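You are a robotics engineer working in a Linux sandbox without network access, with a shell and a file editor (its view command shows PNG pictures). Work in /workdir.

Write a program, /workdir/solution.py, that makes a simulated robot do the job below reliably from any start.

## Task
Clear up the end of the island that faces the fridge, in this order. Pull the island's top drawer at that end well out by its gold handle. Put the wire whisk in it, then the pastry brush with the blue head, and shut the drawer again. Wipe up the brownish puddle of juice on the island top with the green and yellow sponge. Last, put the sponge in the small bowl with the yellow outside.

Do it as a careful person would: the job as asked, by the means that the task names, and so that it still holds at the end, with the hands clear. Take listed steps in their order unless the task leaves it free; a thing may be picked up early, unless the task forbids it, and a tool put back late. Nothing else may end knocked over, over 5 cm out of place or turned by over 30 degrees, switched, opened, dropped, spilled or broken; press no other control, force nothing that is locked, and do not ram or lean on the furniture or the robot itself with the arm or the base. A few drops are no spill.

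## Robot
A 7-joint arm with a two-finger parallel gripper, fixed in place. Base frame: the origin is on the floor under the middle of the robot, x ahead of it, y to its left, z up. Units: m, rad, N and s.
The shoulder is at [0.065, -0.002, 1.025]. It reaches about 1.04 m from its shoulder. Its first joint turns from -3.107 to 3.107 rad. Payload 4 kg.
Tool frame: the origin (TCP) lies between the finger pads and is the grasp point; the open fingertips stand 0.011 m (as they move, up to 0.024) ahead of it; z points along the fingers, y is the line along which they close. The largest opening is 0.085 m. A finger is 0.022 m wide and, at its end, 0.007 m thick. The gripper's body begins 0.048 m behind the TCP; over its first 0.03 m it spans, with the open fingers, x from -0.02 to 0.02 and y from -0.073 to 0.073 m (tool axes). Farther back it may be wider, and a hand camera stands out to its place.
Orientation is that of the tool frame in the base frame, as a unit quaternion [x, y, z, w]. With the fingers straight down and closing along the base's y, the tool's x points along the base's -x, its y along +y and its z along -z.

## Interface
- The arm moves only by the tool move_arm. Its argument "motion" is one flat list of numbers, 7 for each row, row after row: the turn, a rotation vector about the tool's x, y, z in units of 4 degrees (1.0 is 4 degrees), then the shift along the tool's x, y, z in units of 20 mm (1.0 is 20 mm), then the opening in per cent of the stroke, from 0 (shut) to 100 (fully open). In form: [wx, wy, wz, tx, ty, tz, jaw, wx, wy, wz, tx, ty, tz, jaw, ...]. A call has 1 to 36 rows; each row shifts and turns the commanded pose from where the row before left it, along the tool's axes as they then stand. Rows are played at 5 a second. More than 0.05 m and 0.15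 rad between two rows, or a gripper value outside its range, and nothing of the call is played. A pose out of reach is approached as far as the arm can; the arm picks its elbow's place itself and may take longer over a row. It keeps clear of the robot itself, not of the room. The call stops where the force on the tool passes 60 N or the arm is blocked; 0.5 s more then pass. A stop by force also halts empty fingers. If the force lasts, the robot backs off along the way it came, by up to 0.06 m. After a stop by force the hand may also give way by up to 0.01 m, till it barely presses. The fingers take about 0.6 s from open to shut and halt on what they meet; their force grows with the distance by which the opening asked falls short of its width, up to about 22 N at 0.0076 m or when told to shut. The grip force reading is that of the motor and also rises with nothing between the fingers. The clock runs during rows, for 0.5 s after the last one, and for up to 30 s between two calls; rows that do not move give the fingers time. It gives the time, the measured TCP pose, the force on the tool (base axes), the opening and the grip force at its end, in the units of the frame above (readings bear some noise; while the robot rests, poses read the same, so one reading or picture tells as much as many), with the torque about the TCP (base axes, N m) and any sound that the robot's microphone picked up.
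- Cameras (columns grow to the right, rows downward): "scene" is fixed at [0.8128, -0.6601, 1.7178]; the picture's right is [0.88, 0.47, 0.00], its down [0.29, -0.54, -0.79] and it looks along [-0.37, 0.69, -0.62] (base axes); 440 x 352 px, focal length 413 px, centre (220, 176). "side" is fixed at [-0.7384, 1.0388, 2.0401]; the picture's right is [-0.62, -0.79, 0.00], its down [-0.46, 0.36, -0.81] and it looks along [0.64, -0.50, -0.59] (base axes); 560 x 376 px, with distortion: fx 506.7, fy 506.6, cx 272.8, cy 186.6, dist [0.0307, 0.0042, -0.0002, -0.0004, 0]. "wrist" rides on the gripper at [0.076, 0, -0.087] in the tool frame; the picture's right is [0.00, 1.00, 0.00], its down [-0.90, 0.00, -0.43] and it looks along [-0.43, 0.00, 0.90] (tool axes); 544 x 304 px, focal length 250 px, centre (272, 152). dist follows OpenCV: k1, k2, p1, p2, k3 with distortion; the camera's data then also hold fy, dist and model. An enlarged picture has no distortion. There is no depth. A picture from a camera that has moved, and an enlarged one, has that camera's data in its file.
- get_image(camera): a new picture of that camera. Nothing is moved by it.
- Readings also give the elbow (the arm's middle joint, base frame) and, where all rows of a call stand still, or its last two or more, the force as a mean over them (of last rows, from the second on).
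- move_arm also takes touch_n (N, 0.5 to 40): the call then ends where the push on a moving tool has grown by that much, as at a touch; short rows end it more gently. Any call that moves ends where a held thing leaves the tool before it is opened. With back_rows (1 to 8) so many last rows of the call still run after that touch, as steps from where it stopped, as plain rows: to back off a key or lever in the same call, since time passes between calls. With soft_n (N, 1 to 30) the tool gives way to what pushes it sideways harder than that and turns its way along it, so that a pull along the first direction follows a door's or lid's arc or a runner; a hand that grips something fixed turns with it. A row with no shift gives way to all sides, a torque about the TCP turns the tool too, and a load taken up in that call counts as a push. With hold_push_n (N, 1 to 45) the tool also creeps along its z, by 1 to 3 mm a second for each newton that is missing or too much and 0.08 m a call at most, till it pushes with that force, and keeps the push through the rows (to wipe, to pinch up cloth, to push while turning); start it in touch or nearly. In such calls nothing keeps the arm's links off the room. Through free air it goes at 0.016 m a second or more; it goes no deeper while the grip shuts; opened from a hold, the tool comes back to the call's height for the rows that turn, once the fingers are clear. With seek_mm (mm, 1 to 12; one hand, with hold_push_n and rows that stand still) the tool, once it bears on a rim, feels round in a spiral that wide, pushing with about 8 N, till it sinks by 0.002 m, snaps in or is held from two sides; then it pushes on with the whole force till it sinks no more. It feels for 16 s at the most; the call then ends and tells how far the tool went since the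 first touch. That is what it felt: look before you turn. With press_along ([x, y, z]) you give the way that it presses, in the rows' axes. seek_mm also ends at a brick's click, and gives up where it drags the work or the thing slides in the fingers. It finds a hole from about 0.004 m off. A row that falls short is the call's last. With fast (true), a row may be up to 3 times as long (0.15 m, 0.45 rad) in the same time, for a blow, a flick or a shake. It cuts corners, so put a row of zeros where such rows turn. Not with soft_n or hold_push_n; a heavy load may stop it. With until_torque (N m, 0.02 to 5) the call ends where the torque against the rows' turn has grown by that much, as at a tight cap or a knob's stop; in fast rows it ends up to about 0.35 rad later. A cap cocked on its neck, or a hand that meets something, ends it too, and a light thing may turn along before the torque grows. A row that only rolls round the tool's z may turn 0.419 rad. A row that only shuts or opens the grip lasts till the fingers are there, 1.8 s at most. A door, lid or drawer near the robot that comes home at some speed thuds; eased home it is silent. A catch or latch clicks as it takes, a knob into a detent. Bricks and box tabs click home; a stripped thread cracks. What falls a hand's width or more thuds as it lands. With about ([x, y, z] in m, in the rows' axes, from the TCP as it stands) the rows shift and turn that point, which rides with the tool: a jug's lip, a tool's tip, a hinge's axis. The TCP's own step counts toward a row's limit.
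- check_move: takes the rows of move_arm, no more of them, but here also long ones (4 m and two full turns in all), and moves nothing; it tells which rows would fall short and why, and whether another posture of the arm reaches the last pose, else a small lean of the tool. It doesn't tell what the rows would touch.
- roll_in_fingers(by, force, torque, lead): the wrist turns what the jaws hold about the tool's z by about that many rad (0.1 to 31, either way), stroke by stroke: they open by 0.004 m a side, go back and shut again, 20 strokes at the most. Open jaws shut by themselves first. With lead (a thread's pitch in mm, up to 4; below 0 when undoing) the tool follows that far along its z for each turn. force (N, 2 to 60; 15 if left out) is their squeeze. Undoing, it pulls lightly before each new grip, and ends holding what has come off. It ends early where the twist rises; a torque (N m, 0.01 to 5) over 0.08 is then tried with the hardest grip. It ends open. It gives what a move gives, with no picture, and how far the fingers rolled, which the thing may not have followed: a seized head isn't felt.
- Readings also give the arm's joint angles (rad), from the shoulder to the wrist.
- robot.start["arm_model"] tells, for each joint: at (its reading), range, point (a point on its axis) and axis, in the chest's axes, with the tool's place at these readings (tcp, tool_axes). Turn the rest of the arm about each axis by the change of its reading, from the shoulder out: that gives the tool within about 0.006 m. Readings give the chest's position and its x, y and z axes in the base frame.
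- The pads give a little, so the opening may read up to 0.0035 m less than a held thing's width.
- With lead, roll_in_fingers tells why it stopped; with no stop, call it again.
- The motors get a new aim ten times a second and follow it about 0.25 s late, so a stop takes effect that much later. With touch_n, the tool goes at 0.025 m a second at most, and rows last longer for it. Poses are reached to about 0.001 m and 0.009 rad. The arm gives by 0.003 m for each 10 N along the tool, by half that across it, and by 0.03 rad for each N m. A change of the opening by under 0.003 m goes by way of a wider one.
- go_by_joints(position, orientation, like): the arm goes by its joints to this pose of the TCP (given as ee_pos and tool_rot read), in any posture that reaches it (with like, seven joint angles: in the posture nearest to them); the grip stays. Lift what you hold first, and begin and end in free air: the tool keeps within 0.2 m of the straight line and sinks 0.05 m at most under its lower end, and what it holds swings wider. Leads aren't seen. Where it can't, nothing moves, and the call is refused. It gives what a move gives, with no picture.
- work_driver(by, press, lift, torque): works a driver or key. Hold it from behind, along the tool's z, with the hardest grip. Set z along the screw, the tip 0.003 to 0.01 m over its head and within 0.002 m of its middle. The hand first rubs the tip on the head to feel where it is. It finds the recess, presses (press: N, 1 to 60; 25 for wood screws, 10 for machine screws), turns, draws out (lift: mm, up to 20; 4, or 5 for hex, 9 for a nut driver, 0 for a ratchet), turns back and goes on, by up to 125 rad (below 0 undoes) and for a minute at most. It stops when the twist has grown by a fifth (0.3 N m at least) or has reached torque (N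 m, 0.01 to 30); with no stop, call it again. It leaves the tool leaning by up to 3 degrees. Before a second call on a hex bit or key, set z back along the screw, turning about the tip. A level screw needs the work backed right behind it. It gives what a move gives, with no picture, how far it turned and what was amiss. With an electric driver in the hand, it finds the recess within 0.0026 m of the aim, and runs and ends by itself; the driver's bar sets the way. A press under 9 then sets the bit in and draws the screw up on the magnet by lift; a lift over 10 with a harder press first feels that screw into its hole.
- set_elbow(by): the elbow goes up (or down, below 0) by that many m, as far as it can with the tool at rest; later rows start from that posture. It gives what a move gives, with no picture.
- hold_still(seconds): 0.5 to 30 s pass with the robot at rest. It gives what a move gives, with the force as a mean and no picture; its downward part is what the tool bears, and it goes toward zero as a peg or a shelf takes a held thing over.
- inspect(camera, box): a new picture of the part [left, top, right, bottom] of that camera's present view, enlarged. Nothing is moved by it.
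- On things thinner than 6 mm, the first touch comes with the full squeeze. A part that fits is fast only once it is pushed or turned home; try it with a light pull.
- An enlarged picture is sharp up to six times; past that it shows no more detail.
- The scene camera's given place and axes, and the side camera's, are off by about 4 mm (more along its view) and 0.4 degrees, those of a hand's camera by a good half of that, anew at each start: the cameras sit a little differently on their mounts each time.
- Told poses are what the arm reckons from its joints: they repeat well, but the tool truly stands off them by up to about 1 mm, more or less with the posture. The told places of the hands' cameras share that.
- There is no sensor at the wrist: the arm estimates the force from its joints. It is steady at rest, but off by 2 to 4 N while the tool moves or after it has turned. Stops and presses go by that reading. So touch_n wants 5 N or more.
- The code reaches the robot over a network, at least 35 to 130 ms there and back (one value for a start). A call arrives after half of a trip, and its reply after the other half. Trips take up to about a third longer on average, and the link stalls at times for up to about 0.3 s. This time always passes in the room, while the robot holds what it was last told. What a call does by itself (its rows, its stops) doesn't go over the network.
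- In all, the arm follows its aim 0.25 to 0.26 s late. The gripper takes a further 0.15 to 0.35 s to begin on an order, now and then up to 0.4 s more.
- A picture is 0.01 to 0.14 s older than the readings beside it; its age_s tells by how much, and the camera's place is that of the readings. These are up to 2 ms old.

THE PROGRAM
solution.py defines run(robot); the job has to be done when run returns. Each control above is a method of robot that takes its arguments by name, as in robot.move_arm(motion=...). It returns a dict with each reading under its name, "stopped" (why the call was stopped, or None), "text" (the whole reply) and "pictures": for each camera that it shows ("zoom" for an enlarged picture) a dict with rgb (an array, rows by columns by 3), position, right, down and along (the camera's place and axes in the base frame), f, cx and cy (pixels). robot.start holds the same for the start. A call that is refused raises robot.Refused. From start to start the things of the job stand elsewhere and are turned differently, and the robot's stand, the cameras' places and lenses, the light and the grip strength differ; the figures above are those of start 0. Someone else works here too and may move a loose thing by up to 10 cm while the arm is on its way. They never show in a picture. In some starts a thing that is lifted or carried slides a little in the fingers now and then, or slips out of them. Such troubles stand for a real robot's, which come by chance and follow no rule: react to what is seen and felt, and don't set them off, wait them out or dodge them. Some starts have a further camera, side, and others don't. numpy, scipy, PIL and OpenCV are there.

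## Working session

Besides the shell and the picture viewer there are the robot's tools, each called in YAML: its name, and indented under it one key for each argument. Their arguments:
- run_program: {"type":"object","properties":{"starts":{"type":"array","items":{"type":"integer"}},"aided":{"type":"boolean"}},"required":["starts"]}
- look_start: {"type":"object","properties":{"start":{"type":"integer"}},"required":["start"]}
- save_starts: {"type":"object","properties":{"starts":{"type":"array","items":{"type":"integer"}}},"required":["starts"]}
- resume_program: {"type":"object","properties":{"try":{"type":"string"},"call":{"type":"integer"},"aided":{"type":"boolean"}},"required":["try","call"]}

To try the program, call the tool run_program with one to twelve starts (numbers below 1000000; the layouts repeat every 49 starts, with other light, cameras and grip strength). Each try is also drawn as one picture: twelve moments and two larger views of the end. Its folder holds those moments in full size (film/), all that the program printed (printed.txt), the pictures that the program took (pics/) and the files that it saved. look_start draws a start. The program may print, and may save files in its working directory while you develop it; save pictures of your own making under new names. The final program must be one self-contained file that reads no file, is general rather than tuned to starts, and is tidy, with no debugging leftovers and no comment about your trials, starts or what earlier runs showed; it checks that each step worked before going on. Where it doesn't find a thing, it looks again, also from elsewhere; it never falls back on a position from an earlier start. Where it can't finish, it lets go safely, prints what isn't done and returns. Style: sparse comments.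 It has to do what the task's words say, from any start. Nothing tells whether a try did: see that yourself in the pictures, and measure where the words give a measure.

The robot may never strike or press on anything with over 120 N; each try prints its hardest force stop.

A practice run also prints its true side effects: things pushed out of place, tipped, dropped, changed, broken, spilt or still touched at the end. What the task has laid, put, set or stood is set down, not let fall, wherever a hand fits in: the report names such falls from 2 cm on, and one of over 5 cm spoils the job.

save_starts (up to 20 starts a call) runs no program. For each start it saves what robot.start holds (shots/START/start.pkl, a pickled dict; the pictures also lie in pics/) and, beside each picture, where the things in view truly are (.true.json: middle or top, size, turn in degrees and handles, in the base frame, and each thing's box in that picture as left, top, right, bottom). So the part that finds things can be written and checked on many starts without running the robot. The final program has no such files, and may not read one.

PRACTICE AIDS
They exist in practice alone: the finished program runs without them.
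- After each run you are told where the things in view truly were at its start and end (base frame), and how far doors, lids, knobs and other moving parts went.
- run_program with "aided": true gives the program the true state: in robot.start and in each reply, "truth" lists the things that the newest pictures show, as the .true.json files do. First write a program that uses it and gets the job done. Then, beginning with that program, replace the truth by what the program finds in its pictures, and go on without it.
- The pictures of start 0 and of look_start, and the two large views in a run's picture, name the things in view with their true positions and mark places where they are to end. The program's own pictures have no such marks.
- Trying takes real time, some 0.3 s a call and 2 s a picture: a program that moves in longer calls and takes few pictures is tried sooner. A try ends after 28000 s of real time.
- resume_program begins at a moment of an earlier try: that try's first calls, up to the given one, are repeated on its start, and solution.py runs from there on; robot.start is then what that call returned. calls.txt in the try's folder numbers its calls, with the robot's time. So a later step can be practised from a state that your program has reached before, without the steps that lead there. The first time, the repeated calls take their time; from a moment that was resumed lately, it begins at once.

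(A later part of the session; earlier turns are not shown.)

View /workdir/dev/v.png

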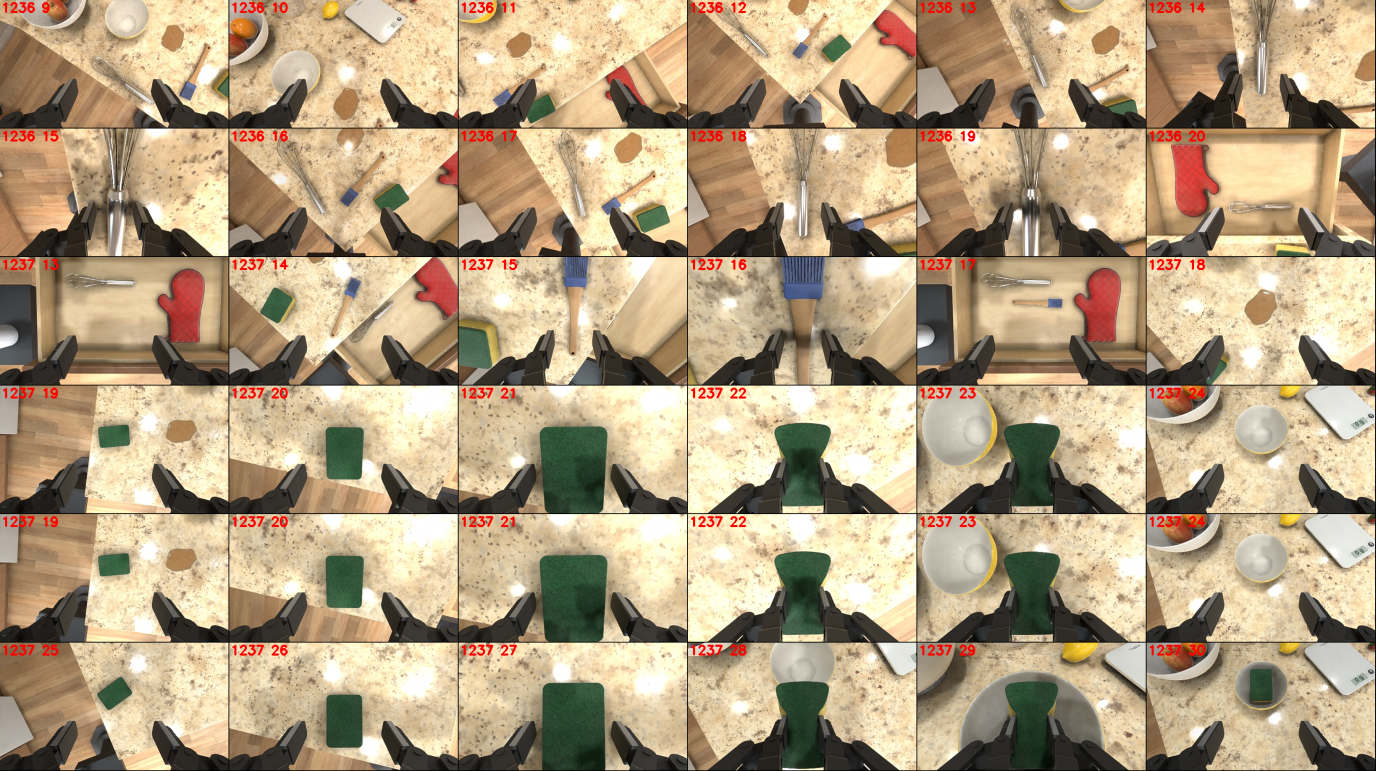

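run_program:
  starts: [1241,1242,1243,1244,1245,1246,1247,1248,1249,1250,1251,1252]

```text
start 1241: the program ran to its end; ended at 351 s after 152 calls; force stops 0; side effects: none; picture: runs/069_start1241/film.png
truly, at the start (base frame, m): left top drawer middle [0.568, 0.554, 0.766], slid to 0.0 (shut 0.0, open 0.46); whisk middle [0.18, 0.767, 0.937], turned -90.0 degrees; pastry brush middle [0.235, 0.473, 0.916], turned -178.0 degrees; sponge middle [0.486, 0.48, 0.926]; cereal bowl middle [0.356, 0.783, 0.944], turned -10.0 degrees
truly, at the end (base frame, m): left top drawer middle [0.568, 0.554, 0.766], slid to 0.0 (shut 0.0, open 0.46); whisk middle [0.398, 0.666, 0.769], turned 0.0 degrees; pastry brush middle [0.497, 0.457, 0.748], turned -179.0 degrees; sponge middle [0.357, 0.786, 0.951]; cereal bowl middle [0.356, 0.783, 0.944], turned -10.0 degrees; apple middle [0.287, 1.041, 0.955], turned 0.0 degrees; serving bowl middle [0.32, 1.05, 0.96], turned 0.0 degrees; orange middle [0.353, 1.071, 0.956], turned 39.0 degrees
truly, parts that move: left top drawer slides from 0 (shut) to 460 (open) mm: 0 at the start, 0 to 397.2 on the way, 0 at the end; kitchen scale tare button slides from 0 (shut) to 2 (open) mm: -0 at the start, -0 to -0 on the way, -0 at the end; right pantry door turns from 0 (shut) to 105 (open) degrees: 0 at the start, 0 to 0 on the way, 0 at the end; left pantry door turns from 0 (shut) to 95 (open) degrees: 0 at the start, 0 to 0 on the way, 0 at the end
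All done.

start 1242: the program ran to its end; ended at 189 s after 86 calls; force stops 0; side effects: none; picture: runs/069_start1242/film.png
truly, at the start (base frame, m): left top drawer middle [0.652, 0.132, 0.766], slid to 0.0 (shut 0.0, open 0.46); whisk middle [0.518, 0.514, 0.937], turned -136.0 degrees; pastry brush middle [0.347, 0.197, 0.916], turned -28.0 degrees; sponge middle [0.334, 0.369, 0.926]; cereal bowl middle [0.722, 0.405, 0.944], turned 94.0 degrees
truly, at the end (base frame, m): left top drawer middle [0.652, 0.132, 0.766], slid to 0.0 (shut 0.0, open 0.46); whisk middle [0.518, 0.514, 0.937], turned -136.0 degrees; pastry brush middle [0.347, 0.197, 0.916], turned -28.0 degrees; sponge middle [0.722, 0.407, 0.95]; cereal bowl middle [0.722, 0.405, 0.944], turned 94.0 degrees; lemon middle [0.969, 0.333, 0.938], turned -45.0 degrees; apple middle [0.797, 0.675, 0.955], turned -45.0 degrees; serving bowl middle [0.827, 0.658, 0.96], turned -45.0 degrees; orange middle [0.865, 0.65, 0.956], turned -6.0 degrees; water jug middle [1.004, 0.481, 1.015], turned -105.0 degrees; kitchen scale middle [0.947, 0.142, 0.919], turned -45.0 degrees
truly, parts that move: left top drawer slides from 0 (shut) to 460 (open) mm: 0 at the start, 0 to 97.1 on the way, 0 at the end; kitchen scale tare button slides from 0 (shut) to 2 (open) mm: -0 at the start, -0 to -0 on the way, -0 at the end; right pantry door turns from 0 (shut) to 105 (open) degrees: 0 at the start, 0 to 0 on the way, 0 at the end; left pantry door turns from 0 (shut) to 95 (open) degrees: 0 at the start, 0 to 0 on the way, 0 at the end; dial turns from 0 (shut) to 355 (open) degrees: 0 at the start, 0 to 0 on the way, 0 at the end
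Not done: pulling the drawer well out and putting the whisk and the brush in (it meets the robot's pedestal after 0.10 m, too little for the hand)

start 1243: the program ran to its end; ended at 188 s after 86 calls; force stops 0; side effects: none; picture: runs/069_start1243/film.png
truly, at the start (base frame, m): left top drawer middle [0.418, 0.504, 0.766], slid to 0.0 (shut 0.0, open 0.46); whisk middle [0.099, 0.693, 0.936], turned 0.0 degrees; pastry brush middle [0.257, 0.346, 0.916], turned 130.0 degrees; sponge middle [0.092, 0.488, 0.926]; cereal bowl middle [0.342, 0.733, 0.944], turned -177.0 degrees
truly, at the end (base frame, m): left top drawer middle [0.418, 0.504, 0.766], slid to 0.0 (shut 0.0, open 0.46); whisk middle [0.099, 0.693, 0.936], turned 0.0 degrees; pastry brush middle [0.257, 0.346, 0.916], turned 130.0 degrees; sponge middle [0.343, 0.736, 0.951]; cereal bowl middle [0.342, 0.733, 0.944], turned -177.0 degrees; lemon middle [0.5, 0.87, 0.938], turned 0.0 degrees; kitchen scale middle [0.62, 0.72, 0.919], turned 0.0 degrees; water jug middle [0.42, 1.0, 1.015], turned -60.0 degrees; kitchen scale tare button middle [0.675, 0.634, 0.929], slid to -0.0 (shut 0.0, open 0.002); serving bowl middle [0.17, 1.0, 0.96], turned 0.0 degrees; apple middle [0.137, 0.991, 0.955], turned 0.0 degrees; orange middle [0.203, 1.021, 0.956], turned 39.0 degrees
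truly, parts that move: left top drawer slides from 0 (shut) to 460 (open) mm: 0 at the start, 0 to 82.5 on the way, 0 at the end; kitchen scale tare button slides from 0 (shut) to 2 (open) mm: -0 at the start, -0 to -0 on the way, -0 at the end; left pantry door turns from 0 (shut) to 95 (open) degrees: 0 at the start, 0 to 0 on the way, 0 at the end; right pantry door turns from 0 (shut) to 105 (open) degrees: 0 at the start, 0 to 0 on the way, 0 at the end; dial turns from 0 (shut) to 355 (open) degrees: 0 at the start, 0 to 0 on the way, 0 at the end
Not done: pulling the drawer well out and putting the whisk and the brush in (it meets the robot's pedestal after 0.08 m, too little for the hand)

start 1244: the program ran to its end; ended at 372 s after 166 calls; force stops 0; side effects: none; picture: runs/069_start1244/film.png
truly, at the start (base frame, m): left top drawer middle [0.468, 0.554, 0.766], slid to 0.0 (shut 0.0, open 0.46); whisk middle [0.12, 0.77, 0.937], turned 90.0 degrees; pastry brush middle [0.132, 0.402, 0.916], turned 48.0 degrees; sponge middle [0.17, 0.56, 0.926]; cereal bowl middle [0.347, 0.792, 0.944], turned -117.0 degrees
truly, at the end (base frame, m): left top drawer middle [0.468, 0.554, 0.766], slid to 0.0 (shut 0.0, open 0.46); whisk middle [0.509, 0.536, 0.767], turned 75.0 degrees; pastry brush middle [0.315, 0.493, 0.748], turned 80.0 degrees; sponge middle [0.349, 0.793, 0.951]; cereal bowl middle [0.347, 0.792, 0.944], turned -116.0 degrees; lemon middle [0.55, 0.92, 0.938], turned 0.0 degrees; serving bowl middle [0.22, 1.05, 0.96], turned 0.0 degrees; apple middle [0.187, 1.041, 0.955], turned 0.0 degrees; water jug middle [0.47, 1.05, 1.015], turned -60.0 degrees; orange middle [0.253, 1.071, 0.956], turned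 39.0 degrees; kitchen scale middle [0.67, 0.77, 0.919], turned 0.0 degrees
truly, parts that move: left top drawer slides from 0 (shut) to 460 (open) mm: 0 at the start, 0 to 132.5 on the way, 0 at the end; kitchen scale tare button slides from 0 (shut) to 2 (open) mm: -0 at the start, -0 to -0 on the way, -0 at the end; left pantry door turns from 0 (shut) to 95 (open) degrees: 0 at the start, 0 to 0 on the way, 0 at the end; right pantry door turns from 0 (shut) to 105 (open) degrees: 0 at the start, 0 to 0 on the way, 0 at the end
Trying again: the arm finds no way there.
All done.

start 1245: the program ran to its end; ended at 192 s after 91 calls; force stops 0; side effects: none; picture: runs/069_start1245/film.png
truly, at the start (base frame, m): left top drawer middle [0.518, 0.504, 0.766], slid to 0.0 (shut 0.0, open 0.46); whisk middle [0.149, 0.702, 0.937], turned 94.0 degrees; pastry brush middle [0.318, 0.322, 0.916], turned 179.0 degrees; sponge middle [0.186, 0.484, 0.926]; cereal bowl middle [0.383, 0.737, 0.944], turned -162.0 degrees
truly, at the end (base frame, m): left top drawer middle [0.518, 0.504, 0.766], slid to 0.0 (shut 0.0, open 0.46); whisk middle [0.149, 0.702, 0.937], turned 94.0 degrees; pastry brush middle [0.318, 0.322, 0.916], turned 179.0 degrees; sponge middle [0.383, 0.738, 0.95]; cereal bowl middle [0.383, 0.737, 0.944], turned -162.0 degrees; lemon middle [0.6, 0.87, 0.938], turned 0.0 degrees; apple middle [0.237, 0.991, 0.955], turned 0.0 degrees; serving bowl middle [0.27, 1.0, 0.96], turned 0.0 degrees; orange middle [0.303, 1.021, 0.956], turned 39.0 degrees; water jug middle [0.52, 1.0, 1.015], turned -60.0 degrees; kitchen scale middle [0.72, 0.72, 0.919], turned 0.0 degrees
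truly, parts that move: left top drawer slides from 0 (shut) to 460 (open) mm: 0 at the start, 0 to 82.5 on the way, 0 at the end; kitchen scale tare button slides from 0 (shut) to 2 (open) mm: -0 at the start, -0 to -0 on the way, -0 at the end; right pantry door turns from 0 (shut) to 105 (open) degrees: 0 at the start, 0 to 0 on the way, 0 at the end; left pantry door turns from 0 (shut) to 95 (open) degrees: 0 at the start, 0 to 0 on the way, 0 at the end; dial turns from 0 (shut) to 355 (open) degrees: 0 at the start, 0 to 0 on the way, 0 at the end
Not done: pulling the drawer well out and putting the whisk and the brush in (it meets the robot's pedestal after 0.08 m, too little for the hand)

start 1246: the program ran to its end; ended at 302 s after 125 calls; force stops 0; side effects: none; picture: runs/069_start1246/film.png
truly, at the start (base frame, m): left top drawer middle [0.793, 0.062, 0.766], slid to 0.0 (shut 0.0, open 0.46); whisk middle [0.677, 0.456, 0.937], turned -118.0 degrees; pastry brush middle [0.527, 0.224, 0.916], turned 70.0 degrees; sponge middle [0.65, 0.113, 0.926]; cereal bowl middle [0.843, 0.356, 0.944], turned 116.0 degrees
truly, at the end (base frame, m): left top drawer middle [0.793, 0.062, 0.766], slid to 0.0 (shut 0.0, open 0.46); whisk middle [0.681, 0.19, 0.769], turned -45.0 degrees; pastry brush middle [0.626, 0.09, 0.748], turned 135.0 degrees; sponge middle [0.846, 0.359, 0.951]; cereal bowl middle [0.843, 0.356, 0.944], turned 116.0 degrees; apple middle [0.939, 0.604, 0.955], turned -45.0 degrees; serving bowl middle [0.969, 0.587, 0.96], turned -45.0 degrees; orange middle [1.007, 0.579, 0.956], turned -6.0 degrees; lemon middle [1.11, 0.262, 0.938], turned -45.0 degrees; water jug middle [1.145, 0.411, 1.015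], turned -105.0 degrees
truly, parts that move: left top drawer slides from 0 (shut) to 460 (open) mm: 0 at the start, 0 to 297 on the way, 0 at the end; kitchen scale tare button slides from 0 (shut) to 2 (open) mm: -0 at the start, -0 to -0 on the way, -0 at the end; right pantry door turns from 0 (shut) to 105 (open) degrees: 0 at the start, 0 to 0 on the way, 0 at the end; left pantry door turns from 0 (shut) to 95 (open) degrees: 0 at the start, 0 to 0 on the way, 0 at the end
All done.

start 1247: the program ran to its end; ended at 312 s after 140 calls; force stops 0; side effects: none; picture: runs/069_start1247/film.png
truly, at the start (base frame, m): left top drawer middle [0.722, 0.203, 0.766], slid to 0.0 (shut 0.0, open 0.46); whisk middle [0.633, 0.589, 0.937], turned -144.0 degrees; pastry brush middle [0.384, 0.294, 0.916], turned 146.0 degrees; sponge middle [0.449, 0.455, 0.926]; cereal bowl middle [0.802, 0.432, 0.944], turned 142.0 degrees
truly, at the end (base frame, m): left top drawer middle [0.722, 0.203, 0.766], slid to 0.0 (shut 0.0, open 0.46); whisk middle [0.564, 0.282, 0.768], turned -44.0 degrees; pastry brush middle [0.508, 0.287, 0.748], turned 135.0 degrees; sponge middle [0.804, 0.434, 0.951]; cereal bowl middle [0.802, 0.432, 0.944], turned 142.0 degrees; lemon middle [1.039, 0.403, 0.938], turned -45.0 degrees; kitchen scale middle [1.018, 0.213, 0.919], turned -45.0 degrees; water jug middle [1.075, 0.552, 1.015], turned -105.0 degrees; serving bowl middle [0.898, 0.729, 0.96], turned -45.0 degrees; apple middle [0.868, 0.746, 0.955], turned -45.0 degrees; orange middle [0.936, 0.721, 0.956], turned -6.0 degrees; kitchen scale tare button middle [0.996, 0.113, 0.929], slid to -0.0 (shut 0.0, open 0.002)
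truly, parts that move: left top drawer slides from 0 (shut) to 460 (open) mm: 0 at the start, 0 to 196.9 on the way, 0 at the end; right pantry door turns from 0 (shut) to 105 (open) degrees: 0 at the start, 0 to 0 on the way, 0 at the end; left pantry door turns from 0 (shut) to 95 (open) degrees: 0 at the start, 0 to 0 on the way, 0 at the end; kitchen scale tare button slides from 0 (shut) to 2 (open) mm: -0 at the start, -0 to -0 on the way, -0 at the end
All done.

start 1248: the program ran to its end; ended at 304 s after 135 calls; force stops 0; side effects: none; picture: runs/069_start1248/film.png
truly, at the start (base frame, m): left top drawer middle [0.722, -0.08, 0.766], slid to 0.0 (shut 0.0, open 0.46); whisk middle [0.617, 0.32, 0.937], turned -161.0 degrees; pastry brush middle [0.399, 0.031, 0.916], turned 137.0 degrees; sponge middle [0.537, 0.069, 0.926]; cereal bowl middle [0.78, 0.168, 0.944], turned -111.0 degrees
truly, at the end (base frame, m): left top drawer middle [0.722, -0.08, 0.766], slid to 0.0 (shut 0.0, open 0.46); whisk middle [0.587, -0.019, 0.769], turned -48.0 degrees; pastry brush middle [0.533, -0.02, 0.748], turned 135.0 degrees; sponge middle [0.78, 0.169, 0.95]; cereal bowl middle [0.78, 0.168, 0.944], turned -111.0 degrees; apple middle [0.868, 0.463, 0.955], turned -45.0 degrees; serving bowl middle [0.898, 0.445, 0.96], turned -45.0 degrees; lemon middle [1.039, 0.12, 0.938], turned -45.0 degrees; orange middle [0.936, 0.437, 0.956], turned -6.0 degrees; water jug middle [1.075, 0.269, 1.015], turned -105.0 degrees
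truly, parts that move: left top drawer slides from 0 (shut) to 460 (open) mm: 0 at the start, 0 to 197.1 on the way, 0 at the end; kitchen scale tare button slides from 0 (shut) to 2 (open) mm: -0 at the start, -0 to -0 on the way, -0 at the end; left pantry door turns from 0 (shut) to 95 (open) degrees: 0 at the start, 0 to 0 on the way, 0 at the end; right pantry door turns from 0 (shut) to 105 (open) degrees: 0 at the start, 0 to 0 on the way, 0 at the end
All done.

start 1249: the program ran to its end; ended at 292 s after 124 calls; force stops 0; side effects: none; picture: runs/069_start1249/film.png
truly, at the start (base frame, m): left top drawer middle [0.668, 0.554, 0.766], slid to 0.0 (shut 0.0, open 0.46); whisk middle [0.342, 0.778, 0.937], turned 45.0 degrees; pastry brush middle [0.524, 0.379, 0.916], turned 166.0 degrees; sponge middle [0.296, 0.482, 0.926]; cereal bowl middle [0.599, 0.759, 0.944], turned 13.0 degrees
truly, at the end (base frame, m): left top drawer middle [0.668, 0.554, 0.766], slid to 0.0005 (shut 0.0, open 0.46); whisk middle [0.567, 0.644, 0.769], turned -1.0 degrees; pastry brush middle [0.525, 0.454, 0.748], turned -180.0 degrees; sponge middle [0.603, 0.765, 0.952]; cereal bowl middle [0.599, 0.759, 0.944], turned 13.0 degrees; lemon middle [0.75, 0.92, 0.938], turned 0.0 degrees; kitchen scale middle [0.87, 0.77, 0.919], turned 0.0 degrees; apple middle [0.387, 1.041, 0.955], turned 0.0 degrees
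truly, parts that move: left top drawer slides from 0 (shut) to 460 (open) mm: 0 at the start, 0 to 396.2 on the way, 0.5 at the end; left pantry door turns from 0 (shut) to 95 (open) degrees: 0 at the start, 0 to 0 on the way, 0 at the end; right pantry door turns from 0 (shut) to 105 (open) degrees: 0 at the start, 0 to 0 on the way, 0 at the end; kitchen scale tare button slides from 0 (shut) to 2 (open) mm: -0 at the start, -0 to -0 on the way, -0 at the end; dial turns from 0 (shut) to 355 (open) degrees: 0 at the start, 0 to 0 on the way, 0 at the end
All done.

start 1250: the program ran to its end; ended at 182 s after 85 calls; force stops 0; side effects: none; picture: runs/069_start1250/film.png
truly, at the start (base frame, m): left top drawer middle [0.652, 0.132, 0.766], slid to 0.0 (shut 0.0, open 0.46); whisk middle [0.586, 0.49, 0.937], turned 55.0 degrees; pastry brush middle [0.478, 0.141, 0.916], turned 130.0 degrees; sponge middle [0.289, 0.25, 0.926]; cereal bowl middle [0.725, 0.39, 0.944], turned 119.0 degrees
truly, at the end (base frame, m): left top drawer middle [0.652, 0.132, 0.766], slid to 0.0 (shut 0.0, open 0.46); whisk middle [0.586, 0.49, 0.937], turned 55.0 degrees; pastry brush middle [0.478, 0.141, 0.916], turned 130.0 degrees; sponge middle [0.727, 0.39, 0.95]; cereal bowl middle [0.725, 0.39, 0.944], turned 119.0 degrees; lemon middle [0.969, 0.332, 0.938], turned -45.0 degrees; serving bowl middle [0.827, 0.658, 0.96], turned -45.0 degrees; apple middle [0.797, 0.675, 0.955], turned -45.0 degrees; water jug middle [1.004, 0.481, 1.015], turned -105.0 degrees; orange middle [0.866, 0.65, 0.956], turned -6.0 degrees; kitchen scale middle [0.948, 0.141, 0.919], turned -45.0 degrees
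truly, parts that move: left top drawer slides from 0 (shut) to 460 (open) mm: 0 at the start, 0 to 97.1 on the way, 0 at the end; kitchen scale tare button slides from 0 (shut) to 2 (open) mm: -0 at the start, -0 to -0 on the way, -0 at the end; right pantry door turns from 0 (shut) to 105 (open) degrees: 0 at the start, 0 to 0 on the way, 0 at the end; left pantry door turns from 0 (shut) to 95 (open) degrees: 0 at the start, 0 to 0 on the way, 0 at the end
Not done: pulling the drawer well out and putting the whisk and the brush in (it meets the robot's pedestal after 0.10 m, too little for the hand)

start 1251: the program ran to its end; ended at 358 s after 155 calls; force stops 0; side effects: none; picture: runs/069_start1251/film.png
truly, at the start (base frame, m): left top drawer middle [0.568, 0.454, 0.766], slid to 0.0 (shut 0.0, open 0.46); whisk middle [0.22, 0.67, 0.937], turned 90.0 degrees; pastry brush middle [0.376, 0.319, 0.916], turned 125.0 degrees; sponge middle [0.229, 0.301, 0.926]; cereal bowl middle [0.402, 0.704, 0.944], turned -155.0 degrees
truly, at the end (base frame, m): left top drawer middle [0.568, 0.454, 0.766], slid to 0.0 (shut 0.0, open 0.46); whisk middle [0.429, 0.653, 0.756], turned 161.0 degrees; pastry brush middle [0.503, 0.545, 0.748], turned -1.0 degrees; sponge middle [0.403, 0.705, 0.95]; cereal bowl middle [0.402, 0.704, 0.944], turned -155.0 degrees; apple middle [0.287, 0.941, 0.955], turned 0.0 degrees; serving bowl middle [0.32, 0.95, 0.96], turned 0.0 degrees; orange middle [0.353, 0.971, 0.956], turned 39.0 degrees; lemon middle [0.65, 0.82, 0.938], turned 0.0 degrees; water jug middle [0.57, 0.95, 1.015], turned -60.0 degrees
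truly, parts that move: left top drawer slides from 0 (shut) to 460 (open) mm: 0 at the start, 0 to 397.6 on the way, 0 at the end; kitchen scale tare button slides from 0 (shut) to 2 (open) mm: -0 at the start, -0 to -0 on the way, -0 at the end; left pantry door turns from 0 (shut) to 95 (open) degrees: 0 at the start, 0 to 0 on the way, 0 at the end; right pantry door turns from 0 (shut) to 105 (open) degrees: 0 at the start, 0 to 0 on the way, 0 at the end
Trying again: the whisk slipped out.
All done.

start 1252: the program ran to its end; ended at 193 s after 87 calls; force stops 0; side effects: none; picture: runs/069_start1252/film.png
truly, at the start (base frame, m): left top drawer middle [0.652, 0.132, 0.766], slid to 0.0 (shut 0.0, open 0.46); whisk middle [0.569, 0.509, 0.936], turned -69.0 degrees; pastry brush middle [0.379, 0.245, 0.916], turned -76.0 degrees; sponge middle [0.432, 0.417, 0.926]; cereal bowl middle [0.778, 0.369, 0.944], turned 56.0 degrees
truly, at the end (base frame, m): left top drawer middle [0.652, 0.132, 0.766], slid to 0.0 (shut 0.0, open 0.46); whisk middle [0.569, 0.509, 0.936], turned -69.0 degrees; pastry brush middle [0.379, 0.245, 0.916], turned -76.0 degrees; sponge middle [0.78, 0.369, 0.95]; cereal bowl middle [0.778, 0.369, 0.944], turned 56.0 degrees; lemon middle [0.969, 0.333, 0.938], turned -45.0 degrees; water jug middle [1.004, 0.481, 1.015], turned -105.0 degrees; kitchen scale middle [0.947, 0.142, 0.919], turned -45.0 degrees; serving bowl middle [0.827, 0.658, 0.96], turned -45.0 degrees; apple middle [0.797, 0.675, 0.955], turned -45.0 degrees; orange middle [0.865, 0.65, 0.956], turned -6.0 degrees; kitchen scale tare button middle [0.926, 0.042, 0.929], slid to -0.0 (shut 0.0, open 0.002)
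truly, parts that move: left top drawer slides from 0 (shut) to 460 (open) mm: 0 at the start, 0 to 96.9 on the way, 0 at the end; kitchen scale tare button slides from 0 (shut) to 2 (open) mm: -0 at the start, -0 to -0 on the way, -0 at the end; right pantry door turns from 0 (shut) to 105 (open) degrees: 0 at the start, 0 to 0 on the way, 0 at the end; left pantry door turns from 0 (shut) to 95 (open) degrees: 0 at the start, 0 to 0 on the way, 0 at the end; dial turns from 0 (shut) to 355 (open) degrees: 0 at the start, 0 to 0 on the way, 0 at the end
Not done: pulling the drawer well out and putting the whisk and the brush in (it meets the robot's pedestal after 0.10 m, too little for the hand)
```

```bash
cd /workdir; md5sum solution.py; ls; ls runs 2>/dev/null | tail -30; cd dev; cat x17.py; cat pud.py
```

```text
255e27a973b29ee5ced00c0e506e87e3  solution.py
dev
pics
runs
shots
solution.py
start0
065_start1227
065_start1228
066_start1222
067_start1218
067_start1220
067_start1222
068_start1229
068_start1230
068_start1231
068_start1232
068_start1233
068_start1234
068_start1235
068_start1236
068_start1237
068_start1238
068_start1239
068_start1240
069_start1241
069_start1242
069_start1243
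069_start1244
069_start1245
069_start1246
069_start1247
069_start1248
069_start1249
069_start1250
069_start1251
069_start1252
from data import *
import sys
ims=[]
for a in sys.argv[1:]:
    r,lo,hi=a.split(':'); fs=sorted(glob.glob('/workdir/runs/'+r.replace('_','_start')+'/pics/*_wrist.png'))
    for k in list(range(len(fs)))[int(lo):(int(hi) or None)]:
        im=loadpic(fs[k])['rgb'].copy(); cv2.putText(im,f"{r[4:]} {k}",(3,28),0,1,(255,0,0),3); ims.append(im)
sheet(ims,6,0.42)
from data import *
import sys
ims=[]
for d in sorted(sum((glob.glob(f'/workdir/runs/{p}_start*') for p in sys.argv[1:]),[]),key=lambda d:int(d.split('start')[1])):
    n=int(d.split('start')[1]); s,T=load(n%49); dr=T['left top drawer']; h=np.array(dr['handles'][0]); v=-unit(dr['axis']); u=np.cross(v,UP)
    isl=Island(at_height(h-u*.427+v*.009,.91),u); view=View(loadpic(d+'/pics/000_scene.png'))
    H,W=view.rgb.shape[:2]; k=min(640/W,400/H); w,hh=round(W*k),round(H*k)
    fr=[cv2.resize(cv2.imread(f)[(400-hh)//2:(400-hh)//2+hh,(640-w)//2:(640-w)//2+w,::-1],(W,H),interpolation=cv2.INTER_AREA) for f in sorted(glob.glob(d+'/film/*.png'))]
    g=Grid(isl.point(.27,.25),.17,.0022,u,-v)
    a=view.sample(g.points,np.median(fr[:7],0))[0]; b=view.sample(g.points,fr[-1])[0]
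    im=np.ascontiguousarray(np.hstack([a,b]).astype(np.uint8)); cv2.putText(im,str(n),(2,12),0,.45,(255,0,0),1); ims.append(im)
sheet(ims,4)
```

```bash
cd /workdir/dev; python3 x17.py 069_1251:4:22; cat ../runs/069_start1251/printed.txt; ls ../runs/069_start1251; head -c 6000 ../runs/069_start1251/calls.txt | cut -c1-200
```

```text
Trying again: the whisk slipped out.
All done.
calls.txt
film
film.png
pics
printed.txt
solution.py
1 3.4 s move_arm
2 6.4 s move_arm
3 8.2 s go_by_joints
4 8.3 s get_image
5 11.5 s move_arm
6 11.6 s get_image
7 14.1 s move_arm
8 14.1 s get_image
9 24.8 s move_arm
10 26.0 s go_by_joints
11 26.8 s move_arm
12 33.6 s move_arm
13 34.9 s move_arm
14 38.3 s move_arm
15 39.5 s go_by_joints
16 40.9 s move_arm
17 42.8 s go_by_joints
18 44.3 s move_arm
19 46.3 s go_by_joints
20 46.4 s get_image
21 48.1 s move_arm
22 50.2 s go_by_joints
23 51.6 s move_arm
24 53.5 s go_by_joints
25 56.5 s move_arm
26 57.8 s go_by_joints
27 59.3 s move_arm
28 66.3 s move_arm
29 68.2 s move_arm
30 71.0 s move_arm
31 71.1 s get_image
32 89.6 s move_arm
33 92.1 s go_by_joints
34 94.7 s move_arm
35 96.0 s go_by_joints
36 97.4 s move_arm
37 97.5 s get_image
38 99.2 s move_arm
39 99.3 s get_image
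40 101.7 s move_arm
41 103.5 s go_by_joints
42 104.5 s move_arm
43 106.7 s move_arm
44 108.3 s move_arm
45 116.1 s move_arm
46 123.9 s move_arm
47 126.3 s move_arm
48 128.2 s move_arm
49 129.2 s move_arm
50 131.5 s move_arm
51 132.9 s go_by_joints
52 135.9 s move_arm
53 136.0 s get_image
54 139.1 s move_arm
55 141.2 s go_by_joints
56 145.2 s move_arm
57 147.8 s go_by_joints
58 147.9 s get_image
59 151.9 s move_arm
60 154.6 s go_by_joints
61 154.7 s get_image
62 170.3 s move_arm
63 170.4 s get_image
64 171.8 s move_arm
65 174.2 s move_arm
66 174.3 s get_image
67 176.0 s move_arm
68 177.3 s move_arm
69 182.0 s move_arm
70 185.4 s move_arm
71 186.7 s move_arm
72 187.9 s move_arm
73 190.3 s move_arm
74 191.6 s go_by_joints
75 193.8 s move_arm
76 195.2 s go_by_joints
77 195.3 s get_image
78 198.5 s move_arm
79 198.6 s get_image
80 201.7 s move_arm
81 203.0 s go_by_joints
82 203.1 s get_image
83 206.8 s move_arm
84 209.1 s move_arm
85 210.8 s go_by_joints
86 210.9 s get_image
87 215.8 s move_arm
88 217.2 s go_by_joints
89 219.4 s move_arm
90 219.5 s get_image
91 220.6 s move_arm
92 223.0 s move_arm
93 223.1 s get_image
94 225.0 s move_arm
95 226.0 s move_arm
96 231.5 s move_arm
97 239.3 s move_arm
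98 241.1 s move_arm
99 242.4 s move_arm
100 245.2 s move_arm
101 248.9 s move_arm
102 251.4 s go_by_joints
103 251.5 s get_image
104 253.7 s move_arm
105 255.1 s go_by_joints
106 257.3 s move_arm
107 258.5 s go_by_joints
108 260.7 s move_arm
109 262.2 s go_by_joints
110 264.4 s move_arm
111 265.4 s move_arm
112 267.4 s move_arm
113 268.8 s move_arm
114 276.7 s move_arm
115 284.5 s move_arm
116 286.1 s move_arm
117 289.2 s move_arm
118 290.9 s move_arm
119 292.0 s move_arm
120 294.8 s move_arm
121 298.6 s move_arm
122 301.2 s go_by_joints
123 303.4 s move_arm
124 304.8 s go_by_joints
125 307.0 s move_arm
126 308.5 s go_by_joints
127 308.6 s get_image
128 311.1 s move_arm
129 312.5 s move_arm
130 312.6 s get_image
131 317.0 s move_arm
132 319.1 s go_by_joints
133 321.4 s move_arm
134 323.2 s go_by_joints
135 323.3 s get_image
136 324.4 s move_arm
137 326.6 s move_arm
138 326.7 s get_image
139 328.6 s move_arm
140 329.5 s move_arm
141 333.2 s move_arm
142 339.6 s move_arm
143 341.9 s move_arm
144 342.0 s get_image
145 344.3 s move_arm
146 344.4 s get_image
147 346.6 s move_arm
148 350.4 s move_arm
149 350.5 s get_image
150 352.4 s move_arm
151 354.1 s move_arm
152 355.3 s move_arm
153 356.9 s move_arm
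154 358.0 s go_by_joints
155 358.1 s get_image
```

View /workdir/dev/v.png

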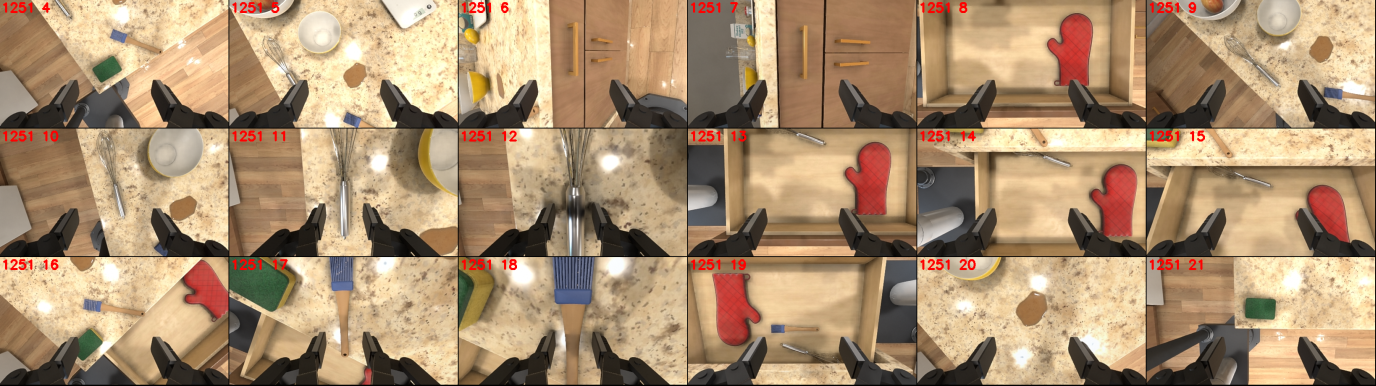

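```bash
cd /workdir; grep -n "def \|^class " solution.py
```

```text
20:class Trouble(Exception):
24:class Missing(Trouble):
28:class NoWay(Trouble):
34:def unit(v):
39:def level(v):
43:def at_height(p, z):
47:def turn(axis, degrees):
51:def frame(z, x):
57:def lying(axis):
62:def between(a, b, n):
70:class Box:
73:    def __init__(self, low, high, origin=np.zeros(3), axes=np.eye(3), radius=0.0):
77:    def distance(self, points):
84:class Balls:
87:    def __init__(self, balls, origin, axes):
90:    def distance(self, points):
93:    def reach(self, direction):
96:    def room(self, shapes, shift=(0, 0, 0)):
102:def room_along(balls, way, shapes):
108:def clearance(centres, radii, boxes):
123:def tip_reach(width):
128:def hand_balls(width):
142:class Chain:
147:    def __init__(self, start):
157:    def forward(self, q):
169:    def solve(self, q, position, rot, rounds):
179:    def margin(self, q):
182:    def room(self, q, boxes, hand=None):
199:class Arm:
200:    def __init__(self, robot):
207:    def note(self, reply):
216:    def rows(self, way, step, swing):
227:    def follow(self, way, step=0.035, swing=0.13, **options):
233:    def move(self, p, rot=None, **options):
236:    def grip(self, opening):
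240:    def rank(self, ways, costs, boxes, seeds=10, stay=False):
270:    def route(self, goal, boxes, wanted):
275:        def free(a, b):
280:        def nearest(tree, q):
306:    def settle(self, q):
315:    def travel(self, goal, boxes):
329:    def begin(self, ways, costs, boxes, seeds=10, on_the_way=None):
337:def camera_pose(target, along, distance, picture_up):
349:class Grid:
352:    def __init__(self, centre, half, step, across=(1.0, 0.0, 0.0), along=None):
360:    def place(self, column, row):
364:class View:
367:    def __init__(self, picture):
376:    def project(self, points):
381:    def rays(self, pixels):
385:    def onto(self, pixels, z):
389:    def mounted(self, offset):
396:    def outline(self, points):
399:    def hide(self, balls):
403:    def hide_fingers(self, p, rot, width):
409:    def sample(self, points, image=None):
417:def blur(image, sigma):
421:def tones(rgb):
427:def blobs(mask, least):
433:def morph(mask, operation, size):
438:class Colours:
441:    def __init__(self, rgb, ground=True):
454:    def greyness(self):
457:    def steeliness(self):
463:    def woodenness(self):
468:    def sponginess(self):
474:def agreement(views, grid):
489:def top_height(views, centre):
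498:def mount_offset(views, centre):
514:    def misfit(x):
523:def rough_corner(views, centre, stand):
542:def sharpest_line(views, start, along, length, play, inward):
563:class Island:
569:    def __post_init__(self):
574:    def point(self, u, v, z=0.0):
577:    def local(self, points):
580:    def holds(self, points, margin=0.0):
584:    def box(self, low, high):
588:def fit_edges(views, corner, u):
605:class Sighting:
612:class Map(Colours):
615:    def __init__(self, view, surface, height, step, centre=None, half=0.42):
623:    def juice(self):
626:    def glare(self):
629:    def strip(self, image, pose, xs, ys):
635:    def sighting(self, pose, score):
640:def guess_work_place(view, shoulder):
661:def climb(score, pose):
668:def whisk_along(flat, steel, light, pose):
679:    def mean(profile, start, end):
683:    def lines(start, end):
693:def find_whisk(view, surface):
710:    def rod(pose):
730:def find_brush(view, surface):
738:        def handle(pose):
742:        def whole(pose):
754:def find_sponge(view, surface):
767:def yellow_outside(views, place):
775:def rim_share(view, place):
786:def find_rims(view, surface, centre=None, half=0.42, least=0.3):
804:def find_puddle(view, surface):
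816:def bare_spots(view, surface, near):
830:def find_bar(view, island, out):
844:def cross_rays(origins, points):
854:class Thing:
870:    def middle(self):
873:    def refind(self, view, surface, sight):
879:        def fit(pose):
893:    def resting(self, sight, neighbours):
921:class Hold:
931:    def pose(self, place, axes):
934:    def approach(self, sight, distance):
939:    def load(self):
943:    def with_hand(self):
947:def holds(thing, sight, neighbours, by_end):
965:class Drawer:
970:    def __init__(self, island, handle):
974:    def handle(self, out=None):
977:    def box(self, low, high):
980:    def bulk(self):
983:    def walls(self):
990:    def gap(self):
994:    def narrow(self):
998:    def floor(self):
1001:    def free_run(self):
1007:    def inside(self, view):
1015:    def note_contents(self, view):
1023:    def sink_in(self, hold, side):
1040:    def swing_in(self, hold, side):
1044:        def tool(swing, dip, roll=0):
1048:        def descent(u, back, swing, dip, roll):
1067:class Job:
1068:    def __init__(self, robot):
1077:    def surroundings(self):
1085:    def neighbours(self, thing):
1090:    def picture(self):
1096:    def look_from(self, poses, costs):
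1101:    def look(self, target, distance, heading=0, slant=0):
1110:    def tour(look, stations):
1116:    def search(self, find, near=None, distance=0.36):
1124:    def spot(self, thing, view):
1131:    def follow_bowl(self, view):
1138:    def locate(self, thing):
1151:    def find_bowl(self, view):
1155:    def survey(self):
1190:    def feel_top(self, view, near):
1210:    def find_handle(self, out=0.0):
1213:        def look(u, dip):
1231:    def slide_drawer(self, goals, stop):
1266:    def work_drawer(self, goals, stop):
1275:    def look_into_drawer(self, u, back, slant=4):
1283:    def open_drawer(self):
1292:    def shut_drawer(self):
1297:    def take(self, thing, onward, by_end=False):
1319:    def grasp(self, hold, sight, sure):
1334:    def feels(self, thing):
1339:    def note_release(self):
1346:    def check_hold(self):
1352:    def carry(self, way, step=0.03, **options):
1358:    def let_go(self):
1370:    def persist(self, action):
1383:    def ways_into_drawer(self, sight, hold):
1398:    def clear_over(self, hold, way):
1407:    def seen_in_drawer(self, thing):
1422:    def rearrange(self, thing):
1424:        def ways(sight, hold):
1438:    def lay_in_drawer(self, thing):
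1463:    def stow(self, thing):
1472:    def facing(self, hold, place, yaw):
1477:    def ways_into_bowl(self, hold, start):
1493:    def ways_with_sponge(self, sight, hold):
1500:    def take_sponge(self):
1505:    def best_of(self, plans):
1512:    def skim(self, pose):
1519:    def scrub(self, juice, depth):
1540:    def peeks(self, place):
1559:    def juice_left(self, before):
1576:    def note_puddle(self, view):
1583:    def wipe(self):
1589:        def one_round():
1600:    def sponge_in_bowl(self):
1609:    def bowl_gone(self):
1616:    def lay_in_bowl(self):
1637:    def put_sponge_away(self):
1643:def run(robot):
1646:    def step(name, action, *arguments):
```

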